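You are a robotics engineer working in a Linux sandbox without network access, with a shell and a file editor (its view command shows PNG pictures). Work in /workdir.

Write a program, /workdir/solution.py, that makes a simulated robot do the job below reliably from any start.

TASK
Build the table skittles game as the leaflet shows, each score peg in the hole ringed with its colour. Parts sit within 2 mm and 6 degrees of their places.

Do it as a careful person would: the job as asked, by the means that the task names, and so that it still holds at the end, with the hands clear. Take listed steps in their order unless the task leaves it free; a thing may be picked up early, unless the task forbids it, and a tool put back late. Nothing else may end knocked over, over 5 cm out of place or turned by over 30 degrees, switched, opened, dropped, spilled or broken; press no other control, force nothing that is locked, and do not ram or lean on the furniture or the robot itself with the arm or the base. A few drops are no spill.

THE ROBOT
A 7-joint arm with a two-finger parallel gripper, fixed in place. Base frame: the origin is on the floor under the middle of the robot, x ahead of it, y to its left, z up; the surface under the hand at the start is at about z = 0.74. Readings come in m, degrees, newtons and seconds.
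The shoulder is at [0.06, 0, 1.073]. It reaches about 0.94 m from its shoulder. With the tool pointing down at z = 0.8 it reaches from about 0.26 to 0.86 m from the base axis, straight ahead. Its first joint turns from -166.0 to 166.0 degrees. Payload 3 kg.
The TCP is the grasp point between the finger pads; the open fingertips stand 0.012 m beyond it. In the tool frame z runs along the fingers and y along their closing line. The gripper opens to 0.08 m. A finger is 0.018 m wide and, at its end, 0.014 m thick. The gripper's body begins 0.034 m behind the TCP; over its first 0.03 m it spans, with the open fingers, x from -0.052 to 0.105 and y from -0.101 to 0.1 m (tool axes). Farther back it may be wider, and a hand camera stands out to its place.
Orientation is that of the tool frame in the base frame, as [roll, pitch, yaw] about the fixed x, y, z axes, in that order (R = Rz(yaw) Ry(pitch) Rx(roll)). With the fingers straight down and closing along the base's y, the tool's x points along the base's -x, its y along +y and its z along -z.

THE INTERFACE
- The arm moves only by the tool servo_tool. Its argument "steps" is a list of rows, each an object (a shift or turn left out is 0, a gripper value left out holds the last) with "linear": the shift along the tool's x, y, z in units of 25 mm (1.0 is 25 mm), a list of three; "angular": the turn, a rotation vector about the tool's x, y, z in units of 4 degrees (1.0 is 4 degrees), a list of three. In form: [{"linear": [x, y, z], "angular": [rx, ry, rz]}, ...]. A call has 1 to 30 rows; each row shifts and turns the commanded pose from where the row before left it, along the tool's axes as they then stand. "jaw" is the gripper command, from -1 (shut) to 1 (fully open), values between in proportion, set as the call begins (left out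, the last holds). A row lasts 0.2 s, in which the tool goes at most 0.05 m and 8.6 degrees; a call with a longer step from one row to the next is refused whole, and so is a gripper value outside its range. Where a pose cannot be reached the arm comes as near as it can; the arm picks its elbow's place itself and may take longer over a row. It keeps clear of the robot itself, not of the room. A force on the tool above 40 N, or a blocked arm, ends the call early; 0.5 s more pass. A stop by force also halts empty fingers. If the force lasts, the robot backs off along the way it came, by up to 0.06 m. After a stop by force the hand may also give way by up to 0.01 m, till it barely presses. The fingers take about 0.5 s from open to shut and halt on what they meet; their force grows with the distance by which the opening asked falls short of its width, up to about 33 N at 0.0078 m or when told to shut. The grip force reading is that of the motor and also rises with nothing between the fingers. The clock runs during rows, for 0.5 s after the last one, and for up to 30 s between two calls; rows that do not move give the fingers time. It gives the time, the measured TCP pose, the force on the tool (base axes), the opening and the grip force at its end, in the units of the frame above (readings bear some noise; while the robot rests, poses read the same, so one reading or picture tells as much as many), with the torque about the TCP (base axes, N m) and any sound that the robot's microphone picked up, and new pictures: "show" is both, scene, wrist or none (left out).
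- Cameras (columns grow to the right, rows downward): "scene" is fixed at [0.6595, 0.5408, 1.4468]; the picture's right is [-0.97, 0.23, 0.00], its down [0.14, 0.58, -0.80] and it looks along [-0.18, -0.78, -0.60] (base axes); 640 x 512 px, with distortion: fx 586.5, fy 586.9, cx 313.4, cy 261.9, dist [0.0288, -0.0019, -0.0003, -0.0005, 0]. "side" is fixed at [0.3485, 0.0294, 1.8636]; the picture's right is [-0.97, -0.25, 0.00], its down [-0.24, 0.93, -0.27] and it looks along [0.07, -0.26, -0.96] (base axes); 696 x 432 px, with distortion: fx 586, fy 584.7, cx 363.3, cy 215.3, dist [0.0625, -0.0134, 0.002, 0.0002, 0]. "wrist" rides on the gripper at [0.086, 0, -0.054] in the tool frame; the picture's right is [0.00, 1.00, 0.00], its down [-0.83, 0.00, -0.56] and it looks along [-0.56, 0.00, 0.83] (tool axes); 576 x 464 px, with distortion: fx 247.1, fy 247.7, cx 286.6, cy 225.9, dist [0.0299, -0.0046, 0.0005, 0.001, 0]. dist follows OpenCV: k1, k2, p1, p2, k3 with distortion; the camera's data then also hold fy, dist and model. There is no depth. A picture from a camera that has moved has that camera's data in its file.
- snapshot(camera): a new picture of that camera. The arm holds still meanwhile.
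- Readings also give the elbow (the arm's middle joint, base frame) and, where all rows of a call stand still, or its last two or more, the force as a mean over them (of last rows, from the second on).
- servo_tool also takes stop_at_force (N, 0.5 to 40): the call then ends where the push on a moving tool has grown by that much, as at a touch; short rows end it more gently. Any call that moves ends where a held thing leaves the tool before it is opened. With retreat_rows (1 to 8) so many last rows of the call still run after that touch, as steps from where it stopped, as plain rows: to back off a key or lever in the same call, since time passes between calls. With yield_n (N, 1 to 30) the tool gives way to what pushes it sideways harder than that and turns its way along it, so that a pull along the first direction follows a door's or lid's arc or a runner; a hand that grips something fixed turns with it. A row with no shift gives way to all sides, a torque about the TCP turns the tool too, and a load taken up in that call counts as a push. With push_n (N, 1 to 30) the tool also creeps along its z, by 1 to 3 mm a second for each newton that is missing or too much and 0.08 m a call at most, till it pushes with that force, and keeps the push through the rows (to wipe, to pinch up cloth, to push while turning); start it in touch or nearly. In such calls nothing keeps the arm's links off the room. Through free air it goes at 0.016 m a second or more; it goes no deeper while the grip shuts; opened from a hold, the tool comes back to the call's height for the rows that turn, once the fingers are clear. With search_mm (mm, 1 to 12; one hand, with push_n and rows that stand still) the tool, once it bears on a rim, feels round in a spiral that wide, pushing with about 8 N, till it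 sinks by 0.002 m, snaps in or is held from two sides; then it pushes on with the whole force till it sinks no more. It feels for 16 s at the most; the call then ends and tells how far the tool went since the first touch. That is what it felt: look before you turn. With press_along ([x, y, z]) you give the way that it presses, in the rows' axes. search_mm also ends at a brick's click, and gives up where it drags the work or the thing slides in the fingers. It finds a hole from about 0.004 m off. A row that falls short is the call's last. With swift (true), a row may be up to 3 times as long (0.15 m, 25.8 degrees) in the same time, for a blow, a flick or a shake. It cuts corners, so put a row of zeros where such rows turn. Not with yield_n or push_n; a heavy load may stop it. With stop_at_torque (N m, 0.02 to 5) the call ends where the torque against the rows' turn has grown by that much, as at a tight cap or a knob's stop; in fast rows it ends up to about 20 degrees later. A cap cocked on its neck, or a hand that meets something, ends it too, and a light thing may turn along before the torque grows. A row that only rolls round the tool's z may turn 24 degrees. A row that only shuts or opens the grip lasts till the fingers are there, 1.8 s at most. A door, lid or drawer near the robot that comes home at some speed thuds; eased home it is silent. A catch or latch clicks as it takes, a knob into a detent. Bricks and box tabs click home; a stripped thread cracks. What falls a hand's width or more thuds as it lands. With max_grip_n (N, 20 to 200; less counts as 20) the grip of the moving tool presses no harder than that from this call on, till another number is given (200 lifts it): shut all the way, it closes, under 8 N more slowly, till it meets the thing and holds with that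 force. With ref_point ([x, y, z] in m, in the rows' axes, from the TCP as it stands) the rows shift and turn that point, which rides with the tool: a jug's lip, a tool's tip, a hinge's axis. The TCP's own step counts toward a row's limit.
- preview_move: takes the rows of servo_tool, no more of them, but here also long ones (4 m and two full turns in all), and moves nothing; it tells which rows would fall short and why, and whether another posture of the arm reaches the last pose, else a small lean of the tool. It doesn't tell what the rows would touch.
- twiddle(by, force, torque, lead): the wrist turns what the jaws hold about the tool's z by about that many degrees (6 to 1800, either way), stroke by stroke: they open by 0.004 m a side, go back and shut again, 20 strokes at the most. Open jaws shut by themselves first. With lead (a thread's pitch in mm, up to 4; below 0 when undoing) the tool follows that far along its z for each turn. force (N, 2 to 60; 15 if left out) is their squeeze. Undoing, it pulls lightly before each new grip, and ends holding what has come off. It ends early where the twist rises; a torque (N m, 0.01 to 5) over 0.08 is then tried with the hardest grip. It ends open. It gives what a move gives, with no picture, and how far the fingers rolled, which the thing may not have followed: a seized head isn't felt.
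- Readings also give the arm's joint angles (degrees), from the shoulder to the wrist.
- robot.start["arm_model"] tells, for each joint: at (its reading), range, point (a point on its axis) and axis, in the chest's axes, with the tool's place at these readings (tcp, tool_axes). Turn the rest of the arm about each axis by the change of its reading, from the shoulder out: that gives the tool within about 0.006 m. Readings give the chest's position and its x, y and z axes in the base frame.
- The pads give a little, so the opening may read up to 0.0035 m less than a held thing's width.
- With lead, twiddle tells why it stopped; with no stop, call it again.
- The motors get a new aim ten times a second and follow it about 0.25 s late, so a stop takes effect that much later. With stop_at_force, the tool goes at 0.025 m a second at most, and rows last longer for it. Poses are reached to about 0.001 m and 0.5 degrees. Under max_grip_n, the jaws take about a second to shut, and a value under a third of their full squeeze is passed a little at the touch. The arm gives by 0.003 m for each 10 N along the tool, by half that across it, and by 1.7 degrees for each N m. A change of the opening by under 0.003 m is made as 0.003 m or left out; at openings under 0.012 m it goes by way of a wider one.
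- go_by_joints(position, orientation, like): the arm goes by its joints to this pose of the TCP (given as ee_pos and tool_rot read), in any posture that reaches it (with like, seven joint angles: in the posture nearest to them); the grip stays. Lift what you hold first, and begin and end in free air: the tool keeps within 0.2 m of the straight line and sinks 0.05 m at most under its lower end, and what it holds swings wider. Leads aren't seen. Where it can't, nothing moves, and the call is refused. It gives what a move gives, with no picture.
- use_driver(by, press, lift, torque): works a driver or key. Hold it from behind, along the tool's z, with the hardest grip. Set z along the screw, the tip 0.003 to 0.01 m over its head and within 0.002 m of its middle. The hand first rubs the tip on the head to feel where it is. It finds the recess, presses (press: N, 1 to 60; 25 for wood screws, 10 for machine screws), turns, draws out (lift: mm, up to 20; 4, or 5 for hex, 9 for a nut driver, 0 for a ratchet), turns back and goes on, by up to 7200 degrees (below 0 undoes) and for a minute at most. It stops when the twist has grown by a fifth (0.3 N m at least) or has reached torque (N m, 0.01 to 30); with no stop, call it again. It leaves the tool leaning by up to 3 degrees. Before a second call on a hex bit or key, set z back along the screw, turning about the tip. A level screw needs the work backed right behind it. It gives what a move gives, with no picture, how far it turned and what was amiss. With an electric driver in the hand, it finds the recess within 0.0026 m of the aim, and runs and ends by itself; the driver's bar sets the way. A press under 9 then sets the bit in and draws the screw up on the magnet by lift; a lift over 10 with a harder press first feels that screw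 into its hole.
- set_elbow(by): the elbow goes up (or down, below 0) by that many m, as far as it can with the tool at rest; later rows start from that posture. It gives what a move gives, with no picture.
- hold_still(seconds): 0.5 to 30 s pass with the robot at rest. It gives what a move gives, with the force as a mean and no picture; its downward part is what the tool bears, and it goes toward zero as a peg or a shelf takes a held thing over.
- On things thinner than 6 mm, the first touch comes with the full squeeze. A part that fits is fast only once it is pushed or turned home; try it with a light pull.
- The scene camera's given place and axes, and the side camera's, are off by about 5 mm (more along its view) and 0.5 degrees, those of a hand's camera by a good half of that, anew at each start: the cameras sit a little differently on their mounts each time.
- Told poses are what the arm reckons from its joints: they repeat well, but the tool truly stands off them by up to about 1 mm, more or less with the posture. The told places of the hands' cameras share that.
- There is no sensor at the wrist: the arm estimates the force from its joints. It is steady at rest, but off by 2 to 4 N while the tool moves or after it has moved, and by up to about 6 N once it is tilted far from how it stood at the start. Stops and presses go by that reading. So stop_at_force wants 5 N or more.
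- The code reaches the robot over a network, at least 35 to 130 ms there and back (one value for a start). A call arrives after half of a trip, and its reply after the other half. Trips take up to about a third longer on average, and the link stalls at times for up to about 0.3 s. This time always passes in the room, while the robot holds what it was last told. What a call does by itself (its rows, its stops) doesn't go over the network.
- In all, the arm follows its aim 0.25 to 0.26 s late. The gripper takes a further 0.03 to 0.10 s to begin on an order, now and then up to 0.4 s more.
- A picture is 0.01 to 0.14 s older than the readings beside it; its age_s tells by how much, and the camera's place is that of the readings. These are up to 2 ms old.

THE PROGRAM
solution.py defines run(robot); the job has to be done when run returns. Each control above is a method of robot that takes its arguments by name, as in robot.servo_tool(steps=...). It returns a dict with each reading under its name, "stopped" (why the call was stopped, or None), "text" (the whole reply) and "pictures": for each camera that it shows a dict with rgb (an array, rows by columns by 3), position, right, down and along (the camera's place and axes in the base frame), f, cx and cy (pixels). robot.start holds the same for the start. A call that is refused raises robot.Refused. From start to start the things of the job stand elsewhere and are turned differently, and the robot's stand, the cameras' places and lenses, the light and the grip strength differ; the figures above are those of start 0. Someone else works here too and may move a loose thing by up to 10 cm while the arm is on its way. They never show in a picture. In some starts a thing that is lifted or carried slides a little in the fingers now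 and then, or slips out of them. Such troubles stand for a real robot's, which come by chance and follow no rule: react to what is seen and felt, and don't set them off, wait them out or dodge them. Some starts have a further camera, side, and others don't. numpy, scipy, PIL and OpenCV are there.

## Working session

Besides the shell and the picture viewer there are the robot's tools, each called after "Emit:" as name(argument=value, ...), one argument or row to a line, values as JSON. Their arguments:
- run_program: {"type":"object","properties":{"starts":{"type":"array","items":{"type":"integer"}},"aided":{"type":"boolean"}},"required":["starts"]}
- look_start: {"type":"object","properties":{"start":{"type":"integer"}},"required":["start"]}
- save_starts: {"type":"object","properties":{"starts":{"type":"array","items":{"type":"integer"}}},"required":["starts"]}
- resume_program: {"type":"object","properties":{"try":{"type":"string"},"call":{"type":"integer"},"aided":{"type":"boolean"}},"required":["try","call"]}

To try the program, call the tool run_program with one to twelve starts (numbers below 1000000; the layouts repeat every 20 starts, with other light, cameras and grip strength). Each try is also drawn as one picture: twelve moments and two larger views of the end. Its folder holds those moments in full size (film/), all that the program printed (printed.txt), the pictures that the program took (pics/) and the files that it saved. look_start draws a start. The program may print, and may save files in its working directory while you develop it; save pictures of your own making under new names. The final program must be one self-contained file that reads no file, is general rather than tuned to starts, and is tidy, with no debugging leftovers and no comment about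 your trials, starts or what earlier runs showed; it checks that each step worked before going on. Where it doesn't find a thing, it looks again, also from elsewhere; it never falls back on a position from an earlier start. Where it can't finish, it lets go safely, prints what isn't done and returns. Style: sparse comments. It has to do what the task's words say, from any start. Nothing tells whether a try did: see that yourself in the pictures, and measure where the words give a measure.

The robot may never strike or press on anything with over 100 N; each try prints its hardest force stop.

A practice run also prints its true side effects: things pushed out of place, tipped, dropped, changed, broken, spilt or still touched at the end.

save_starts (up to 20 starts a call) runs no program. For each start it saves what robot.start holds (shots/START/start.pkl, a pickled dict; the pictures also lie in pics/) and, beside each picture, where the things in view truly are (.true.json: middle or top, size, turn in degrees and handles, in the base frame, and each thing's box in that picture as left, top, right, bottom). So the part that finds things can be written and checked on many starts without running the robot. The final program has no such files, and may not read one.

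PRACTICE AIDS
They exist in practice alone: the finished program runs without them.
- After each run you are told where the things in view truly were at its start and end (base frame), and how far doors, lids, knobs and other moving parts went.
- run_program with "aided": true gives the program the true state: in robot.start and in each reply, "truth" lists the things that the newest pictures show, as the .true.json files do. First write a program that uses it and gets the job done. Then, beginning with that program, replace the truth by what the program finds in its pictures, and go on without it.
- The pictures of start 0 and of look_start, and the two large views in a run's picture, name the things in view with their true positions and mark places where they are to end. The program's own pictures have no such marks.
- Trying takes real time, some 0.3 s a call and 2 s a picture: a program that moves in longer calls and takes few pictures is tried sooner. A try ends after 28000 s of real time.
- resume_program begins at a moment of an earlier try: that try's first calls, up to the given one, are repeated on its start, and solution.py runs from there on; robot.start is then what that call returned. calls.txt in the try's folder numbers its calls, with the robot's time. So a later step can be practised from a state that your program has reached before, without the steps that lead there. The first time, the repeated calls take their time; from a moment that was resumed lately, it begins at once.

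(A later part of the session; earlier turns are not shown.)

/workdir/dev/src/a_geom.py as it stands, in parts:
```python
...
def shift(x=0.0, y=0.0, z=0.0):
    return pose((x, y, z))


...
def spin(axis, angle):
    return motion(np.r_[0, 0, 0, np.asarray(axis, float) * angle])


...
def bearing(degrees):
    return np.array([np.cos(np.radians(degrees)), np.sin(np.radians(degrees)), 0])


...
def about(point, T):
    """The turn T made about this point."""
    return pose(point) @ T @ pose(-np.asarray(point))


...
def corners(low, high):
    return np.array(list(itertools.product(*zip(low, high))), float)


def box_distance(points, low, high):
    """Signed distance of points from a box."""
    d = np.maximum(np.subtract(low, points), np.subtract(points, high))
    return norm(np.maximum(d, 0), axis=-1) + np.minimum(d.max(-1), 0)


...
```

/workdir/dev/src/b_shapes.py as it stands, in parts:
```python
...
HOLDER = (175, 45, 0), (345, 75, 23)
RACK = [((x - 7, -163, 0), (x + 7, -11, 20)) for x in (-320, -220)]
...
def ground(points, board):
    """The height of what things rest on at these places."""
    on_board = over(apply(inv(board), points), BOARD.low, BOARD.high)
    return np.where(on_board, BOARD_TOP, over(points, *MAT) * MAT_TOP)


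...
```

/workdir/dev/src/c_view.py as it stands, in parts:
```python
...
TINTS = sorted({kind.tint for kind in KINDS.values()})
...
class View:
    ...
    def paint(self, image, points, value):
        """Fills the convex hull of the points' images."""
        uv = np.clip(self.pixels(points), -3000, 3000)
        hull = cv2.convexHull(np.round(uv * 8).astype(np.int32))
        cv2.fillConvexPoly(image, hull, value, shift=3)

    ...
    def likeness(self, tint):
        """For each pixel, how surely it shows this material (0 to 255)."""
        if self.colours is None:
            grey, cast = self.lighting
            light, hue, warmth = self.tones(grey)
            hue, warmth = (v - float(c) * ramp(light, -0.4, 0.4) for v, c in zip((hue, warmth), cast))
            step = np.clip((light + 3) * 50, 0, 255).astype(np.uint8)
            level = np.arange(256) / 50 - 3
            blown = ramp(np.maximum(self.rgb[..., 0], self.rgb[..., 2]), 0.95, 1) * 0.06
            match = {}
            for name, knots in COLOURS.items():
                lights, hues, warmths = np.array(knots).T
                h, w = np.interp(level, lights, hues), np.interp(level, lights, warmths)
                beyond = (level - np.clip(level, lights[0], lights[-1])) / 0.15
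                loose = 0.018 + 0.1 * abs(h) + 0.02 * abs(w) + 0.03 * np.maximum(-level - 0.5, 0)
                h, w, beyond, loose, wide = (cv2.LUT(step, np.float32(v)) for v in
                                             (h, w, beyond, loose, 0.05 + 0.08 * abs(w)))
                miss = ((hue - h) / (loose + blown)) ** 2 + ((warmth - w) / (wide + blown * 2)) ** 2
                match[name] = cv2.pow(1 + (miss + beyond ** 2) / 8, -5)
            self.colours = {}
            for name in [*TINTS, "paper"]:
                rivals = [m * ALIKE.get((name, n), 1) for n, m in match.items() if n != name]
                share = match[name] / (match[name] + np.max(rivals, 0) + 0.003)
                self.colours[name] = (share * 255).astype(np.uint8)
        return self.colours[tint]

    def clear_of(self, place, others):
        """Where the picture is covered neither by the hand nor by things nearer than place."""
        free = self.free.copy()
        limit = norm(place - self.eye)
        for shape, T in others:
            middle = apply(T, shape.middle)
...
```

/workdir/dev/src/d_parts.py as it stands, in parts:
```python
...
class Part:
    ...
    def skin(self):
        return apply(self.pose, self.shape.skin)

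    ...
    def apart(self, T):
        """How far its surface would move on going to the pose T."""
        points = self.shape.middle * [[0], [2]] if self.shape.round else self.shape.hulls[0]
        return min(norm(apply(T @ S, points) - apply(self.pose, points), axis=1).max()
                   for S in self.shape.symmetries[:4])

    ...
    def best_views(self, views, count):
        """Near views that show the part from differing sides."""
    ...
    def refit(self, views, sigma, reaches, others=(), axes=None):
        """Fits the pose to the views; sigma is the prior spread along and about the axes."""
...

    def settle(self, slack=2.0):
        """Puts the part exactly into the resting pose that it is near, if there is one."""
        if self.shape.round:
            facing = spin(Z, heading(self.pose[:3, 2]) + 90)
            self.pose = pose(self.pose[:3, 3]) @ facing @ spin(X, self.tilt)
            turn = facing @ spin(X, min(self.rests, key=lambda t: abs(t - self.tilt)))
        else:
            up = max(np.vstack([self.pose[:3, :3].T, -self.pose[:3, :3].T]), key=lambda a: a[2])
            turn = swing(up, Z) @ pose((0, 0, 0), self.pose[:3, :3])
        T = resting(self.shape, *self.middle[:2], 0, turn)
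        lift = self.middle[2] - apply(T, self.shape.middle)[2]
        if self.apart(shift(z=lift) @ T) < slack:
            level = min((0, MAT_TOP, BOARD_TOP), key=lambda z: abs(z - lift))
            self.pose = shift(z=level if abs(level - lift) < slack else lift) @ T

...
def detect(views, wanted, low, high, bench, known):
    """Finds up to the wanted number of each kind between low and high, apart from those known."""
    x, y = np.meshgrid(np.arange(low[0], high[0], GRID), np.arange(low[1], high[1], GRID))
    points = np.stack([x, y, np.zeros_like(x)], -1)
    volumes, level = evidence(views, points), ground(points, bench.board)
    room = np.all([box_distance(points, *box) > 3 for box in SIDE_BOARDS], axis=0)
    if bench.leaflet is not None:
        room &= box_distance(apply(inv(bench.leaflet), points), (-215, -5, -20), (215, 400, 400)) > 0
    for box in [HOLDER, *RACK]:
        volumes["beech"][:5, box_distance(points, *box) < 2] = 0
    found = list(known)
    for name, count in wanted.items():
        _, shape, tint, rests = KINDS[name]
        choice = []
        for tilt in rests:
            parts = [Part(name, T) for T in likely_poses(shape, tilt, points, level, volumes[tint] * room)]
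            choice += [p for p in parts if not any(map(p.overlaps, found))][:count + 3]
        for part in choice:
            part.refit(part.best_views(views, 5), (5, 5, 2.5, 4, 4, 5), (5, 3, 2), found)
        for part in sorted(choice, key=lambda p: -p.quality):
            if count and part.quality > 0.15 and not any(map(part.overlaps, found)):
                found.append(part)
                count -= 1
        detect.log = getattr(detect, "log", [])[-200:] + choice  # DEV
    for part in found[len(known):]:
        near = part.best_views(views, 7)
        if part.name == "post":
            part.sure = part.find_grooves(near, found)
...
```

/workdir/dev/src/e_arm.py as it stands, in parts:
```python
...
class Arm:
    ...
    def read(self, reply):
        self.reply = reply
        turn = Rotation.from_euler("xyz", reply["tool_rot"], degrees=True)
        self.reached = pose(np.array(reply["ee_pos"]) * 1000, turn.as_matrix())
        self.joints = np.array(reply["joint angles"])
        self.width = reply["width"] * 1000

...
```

View /workdir/v/a.png

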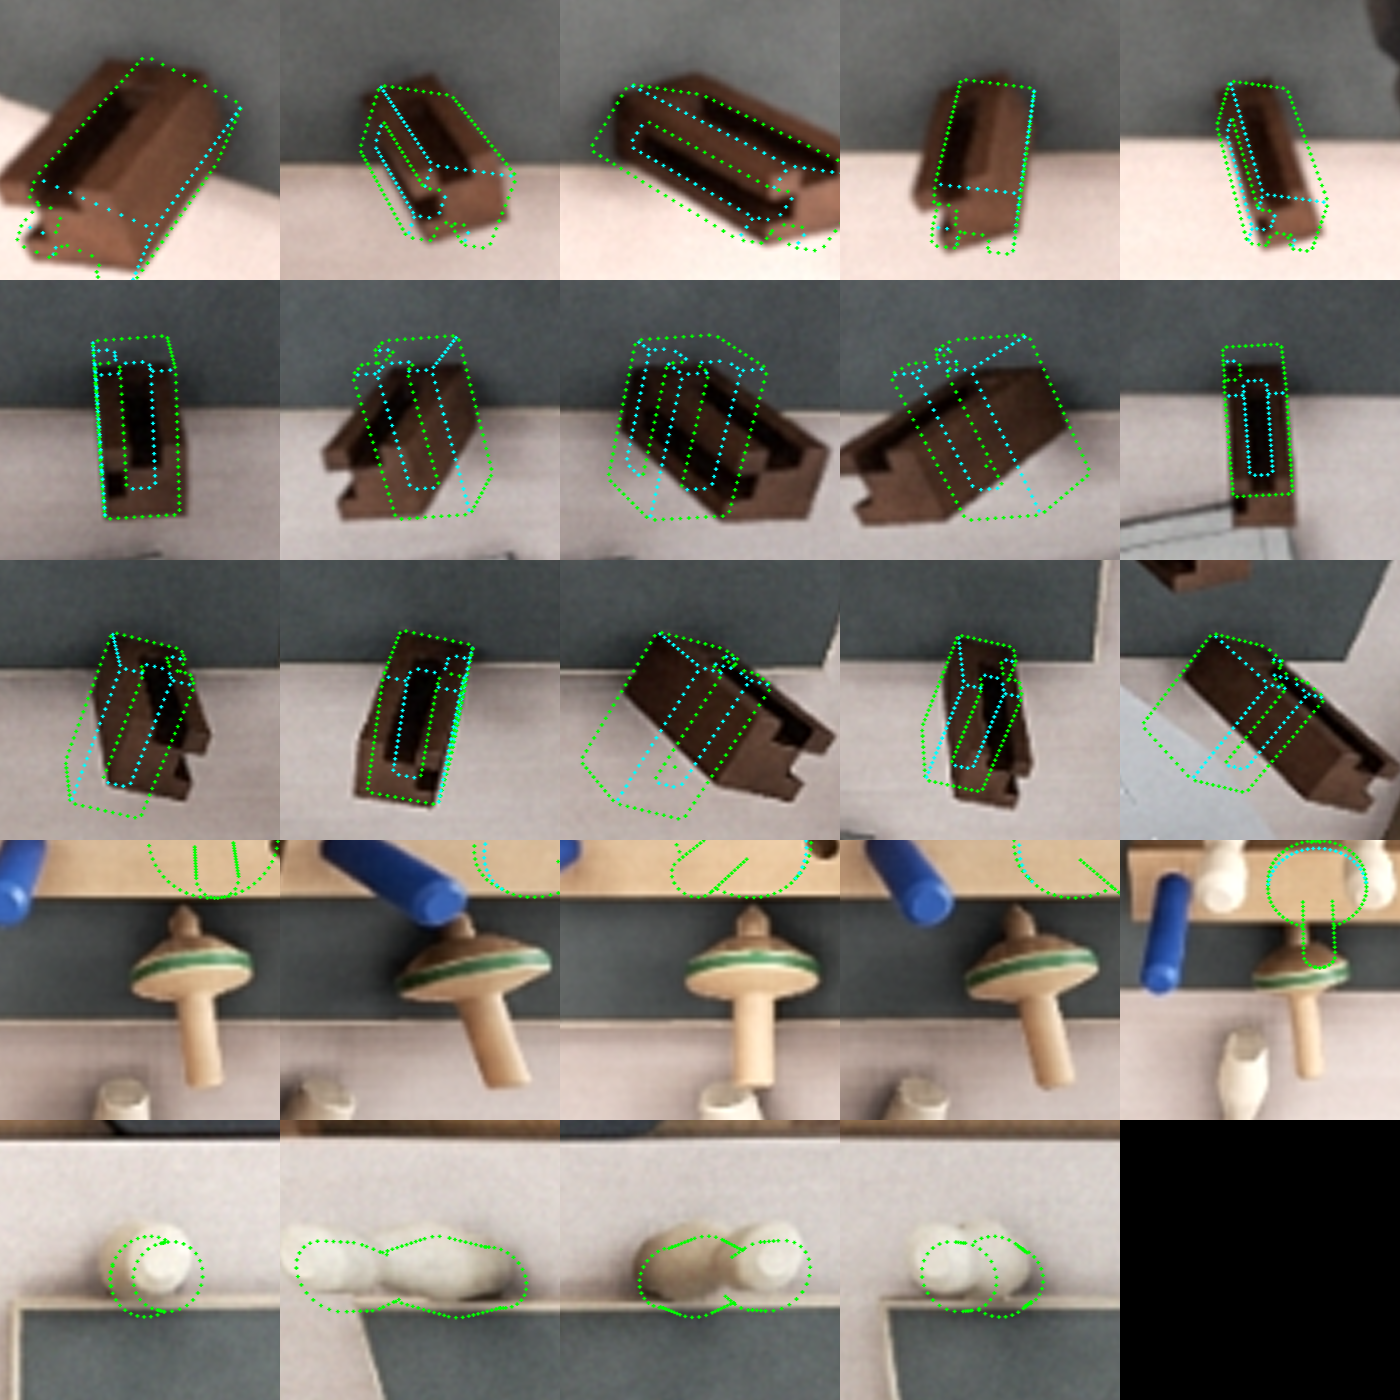

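```bash
cd /workdir; python3 - <<'E'
p='dev/src/c_view.py';s=open(p).read()
s=s.replace('''            for name in [*TINTS, "paper"]:''','''            for name in [*TINTS, "paper", "green"]:''')
s=s.replace('''                self.colours[name] = (share * 255).astype(np.uint8)
''','''                self.colours[name] = (share * 255).astype(np.uint8)
            # The top is beech with a green band; the holder and the rack are beech too.
            wood, limit = self.colours["beech"], np.full_like(self.free, 255)
            band = np.minimum(self.colours.pop("green"), cv2.dilate(wood, np.ones((7, 7), np.uint8)))
            for low, high in [HOLDER, *RACK]:
                self.paint(limit, corners(np.subtract(low, 1.5), np.add(high, 1.5)), 100)
            self.colours["beech"] = np.minimum(np.maximum(wood, band), limit)
''')
open(p,'w').write(s)
p='dev/src/d_parts.py';s=open(p).read()
s=s.replace('''    for box in [HOLDER, *RACK]:
        volumes["beech"][:5, box_distance(points, *box) < 2] = 0
''','')
s=s.replace('''    def settle(''','''    def converge(self, views, others, board):
        """Fits a roughly known pose, starting afresh from poses nearby while the fit is poor."""
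        views, first = self.best_views(views, 5), self.pose
        x, y, _ = middle = self.middle
        starts = [(0, 0, 0), (0, 0, 30), (0, 0, -30)] + [(*bearing(t)[:2] * 7, 0) for t in range(0, 360, 60)]
        best = -1, first
        for k, (dx, dy, yaw) in enumerate(starts):
            turn = spin(Z, yaw * 20 / np.ptp(self.shape.skin[:, 0]) if self.tint == "rail" else yaw)
            lift = ground(middle + [dx, dy, 0], board) - ground(middle, board)
            self.pose = shift(dx, dy, lift) @ about(middle, turn) @ first
            self.refit(views, (5, 5, 2.5, 4, 4, 5), (5, 3, 2), others)
            best = max(best, (self.quality, self.pose), key=lambda b: b[0])
            if best[0] > 0.55 or (k == 2 and best[0] < 0.12):
                break
        self.quality, self.pose = best

    def settle(''').replace("        x, y, _ = middle = self.middle\n","        middle = self.middle\n")
s=s.replace('''        for part in choice:
            part.refit(part.best_views(views, 5), (5, 5, 2.5, 4, 4, 5), (5, 3, 2), found)
''','''        for part in choice:
            part.converge(views, found, bench.board)
''')
s=s.replace("        if self.apart(shift(z=lift) @ T) < slack:","        if self.apart(shift(z=lift) @ T) < slack:")
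open(p,'w').write(s)
E
(python3 dev/t_det.py 0 1 2 3 4 5 6 7 8 9 > v/o1 2>&1 &  python3 dev/t_det.py 10 11 12 13 14 15 16 17 18 19 > v/o2 2>&1; wait); cat v/o1 v/o2 | sed 's/sure \[.*\]  long/long/' | cut -c1-200
```

```text
0 20 19s leaf 0.63 (21, 203, -8) e 0.7 long  0.76/0.00 short 0.80/0.10 post 0.77/0.00 king 0.91/0.00 skitt 0.61/0.19 blue  0.61/0.00 red p 0.70/0.00 top 0.57/0.11 t0
1 20 20s leaf 0.30 (-75, 209, -14) e 0.7 long  0.74/0.00 short 0.78/0.08 post 0.60/0.00 king 0.75/0.00 skitt 0.53/0.07 blue  0.43/0.00 red p 0.52/0.00 top 0.58/0.22 t0
     BAD short rail [-429.38   35.19   19.36] [ 0.41  0.03 -0.36] tilt 5.6/8
2 20 18s leaf 0.69 (-24, 242, 6) e 1.2 long  0.79/0.15 short 0.73/0.20 post 0.62/0.00 king 0.74/0.00 skitt 0.61/0.19 blue  0.41/0.00 red p 0.50/0.00 top 0.56/0.09 t0
3 20 22s leaf 0.50 (-3, 233, 14) e 1.8 long  0.69/0.17 short 0.73/0.21 post 0.59/0.00 king 0.85/0.00 skitt 0.56/0.24 blue  0.48/0.00 red p 0.64/0.00 top 0.64/0.12 t0
     BAD post [-442.68   23.33   24.12] [ 1.51  0.9  -0.12] tilt 0.0/0
     BAD post [-197.48  116.38   33.21] [ 1.53  0.96 -0.21] tilt 0.0/0
     BAD long rail [-315.06 -178.68   23.04] [ 1.27  0.8  -0.04] tilt 0.0/0
     BAD short rail [-271.41  -66.88   26.1 ] [ 1.46  0.75 -0.07] tilt 0.0/0
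     BAD short rail [-238.28   -3.89   23.14] [ 1.33  1.05 -0.14] tilt 0.0/0
     BAD skittle [371.32 -46.69  40.22] [ 1.6  -0.34 -0.22] tilt 0.0/0
4 20 21s leaf 0.66 (-36, 221, -3) e 1.0 long  0.80/0.17 short 0.68/0.24 post 0.66/0.00 king 0.89/0.07 skitt 0.60/0.28 blue  0.53/0.00 red p 0.66/0.00 top 0.60/0.10 t0
5 20 20s leaf 0.64 (-21, 248, 7) e 1.4 long  0.76/0.15 short 0.66/0.18 post 0.66/0.00 king 0.85/0.00 skitt 0.65/0.18 blue  0.47/0.00 red p 0.55/0.00 top 0.46/0.08 t49
6 20 20s leaf 0.44 (-72, 248, -20) e 1.4 long  0.73/0.00 short 0.60/0.17 post 0.66/0.00 king 0.73/0.00 skitt 0.41/0.09 blue  0.47/0.00 red p 0.54/0.00 top 0.58/0.13 t49
7 20 19s leaf 0.64 (0, 215, 13) e 1.0 long  0.77/0.00 short 0.63/0.00 post 0.59/0.00 king 0.83/0.00 skitt 0.69/0.15 blue  0.49/0.00 red p 0.56/0.00 top 0.59/0.10 t0
8 20 20s leaf 0.56 (-72, 194, 11) e 0.9 long  0.77/0.00 short 0.79/0.07 post 0.73/0.05 king 0.83/0.00 skitt 0.59/0.11 blue  0.52/0.00 red p 0.61/0.00 top 0.58/0.11 t0
9 20 23s leaf 0.64 (-102, 197, 7) e 1.3 long  0.67/0.17 short 0.69/0.18 post 0.69/0.00 king 0.80/0.00 skitt 0.52/0.30 blue  0.51/0.00 red p 0.62/0.00 top 0.59/0.10 t0
     BAD short rail [-416.11  -33.46    2.45] [1.27 0.09 3.85] tilt 79.4/90
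10 20 19s leaf 0.58 (-63, 254, -3) e 1.7 long  0.74/0.00 short 0.55/0.18 post 0.56/0.00 king 0.77/0.00 skitt 0.51/0.17 blue  0.38/0.00 red p 0.40/0.00 top 0.56/0.05 t0
     BAD short rail [-331.98   53.85   23.29] [-1.36 -1.06 -0.29] tilt 0.0/0
     BAD king [181.18 -41.93  46.41] [-1.69 -0.21 -0.66] tilt 0.0/0
     BAD skittle [384.07 -71.32  40.47] [-1.66  0.04 -0.47] tilt 0.0/0
11 20 17s leaf 0.56 (-81, 206, -13) e 2.0 long  0.73/0.00 short 0.64/0.19 post 0.67/0.00 king 0.66/0.00 skitt 0.52/0.15 blue  0.45/0.00 red p 0.50/0.00 top 0.54/0.12 t0
     BAD long rail [-271.02 -108.87   24.73] [0.85 1.78 1.3 ] tilt 0.0/0
     BAD skittle [ 354.75 -148.07   38.66] [1.35 0.74 1.34] tilt 0.0/0
     BAD skittle [453.07 -82.36  29.61] [1.3  1.   1.39] tilt 0.0/0
12 20 20s leaf 0.67 (-132, 215, -9) e 1.9 long  0.74/0.27 short 0.78/0.00 post 0.68/0.00 king 0.84/0.00 skitt 0.64/0.17 blue  0.56/0.00 red p 0.60/0.00 top 0.59/0.13 t0
     BAD post [-232.54  159.39   11.2 ] [ 1.64 -0.9  -0.2 ] tilt 90.0/90
     BAD skittle [452.71 102.88   8.9 ] [ 0.87 -1.46  0.38] tilt 93.8/94
13 20 19s leaf 0.67 (-69, 194, 2) e 1.4 long  0.79/0.00 short 0.74/0.21 post 0.47/0.00 king 0.76/0.00 skitt 0.55/0.13 blue  0.45/0.00 red p 0.49/0.00 top 0.61/0.12 t0
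14 20 20s leaf 0.62 (18, 212, 14) e 1.2 long  0.78/0.15 short 0.74/0.00 post 0.71/0.00 king 0.77/0.00 skitt 0.69/0.12 blue  0.54/0.00 red p 0.59/0.00 top 0.61/0.14 t0
15 20 21s leaf 0.64 (15, 212, 4) e 1.6 long  0.80/0.00 short 0.78/0.00 post 0.70/0.15 king 0.87/0.00 skitt 0.51/0.32 blue  0.53/0.00 red p 0.59/0.00 top 0.64/0.11 t0
     BAD long rail [-270.15 -149.91   25.61] [-0.76  1.43  0.45] tilt 8.1/0
16 20 23s leaf 0.65 (-102, 200, -6) e 1.2 long  0.75/0.15 short 0.74/0.20 post 0.72/0.00 king 0.91/0.00 skitt 0.54/0.19 blue  0.63/0.19 red p 0.72/0.00 top 0.54/0.26 t0
     BAD short rail [-419.21   -3.95   10.13] [-0.22 -0.77  0.21] tilt 81.6/97
17 20 20s leaf 0.62 (-12, 173, 5) e 1.0 long  0.71/0.00 short 0.66/0.17 post 0.71/0.00 king 0.89/0.00 skitt 0.63/0.14 blue  0.60/0.00 red p 0.67/0.00 top 0.53/0.15 t49
18 20 20s leaf 0.65 (-99, 245, -20) e 0.9 long  0.80/0.16 short 0.73/0.23 post 0.79/0.00 king 0.88/0.00 skitt 0.72/0.08 blue  0.58/0.00 red p 0.63/0.00 top 0.62/0.07 t0
19 20 21s leaf 0.51 (-126, 254, -8) e 0.9 long  0.78/0.00 short 0.75/0.21 post 0.72/0.00 king 0.90/0.00 skitt 0.72/0.14 blue  0.54/0.00 red p 0.58/0.00 top 0.60/0.16 t0
```

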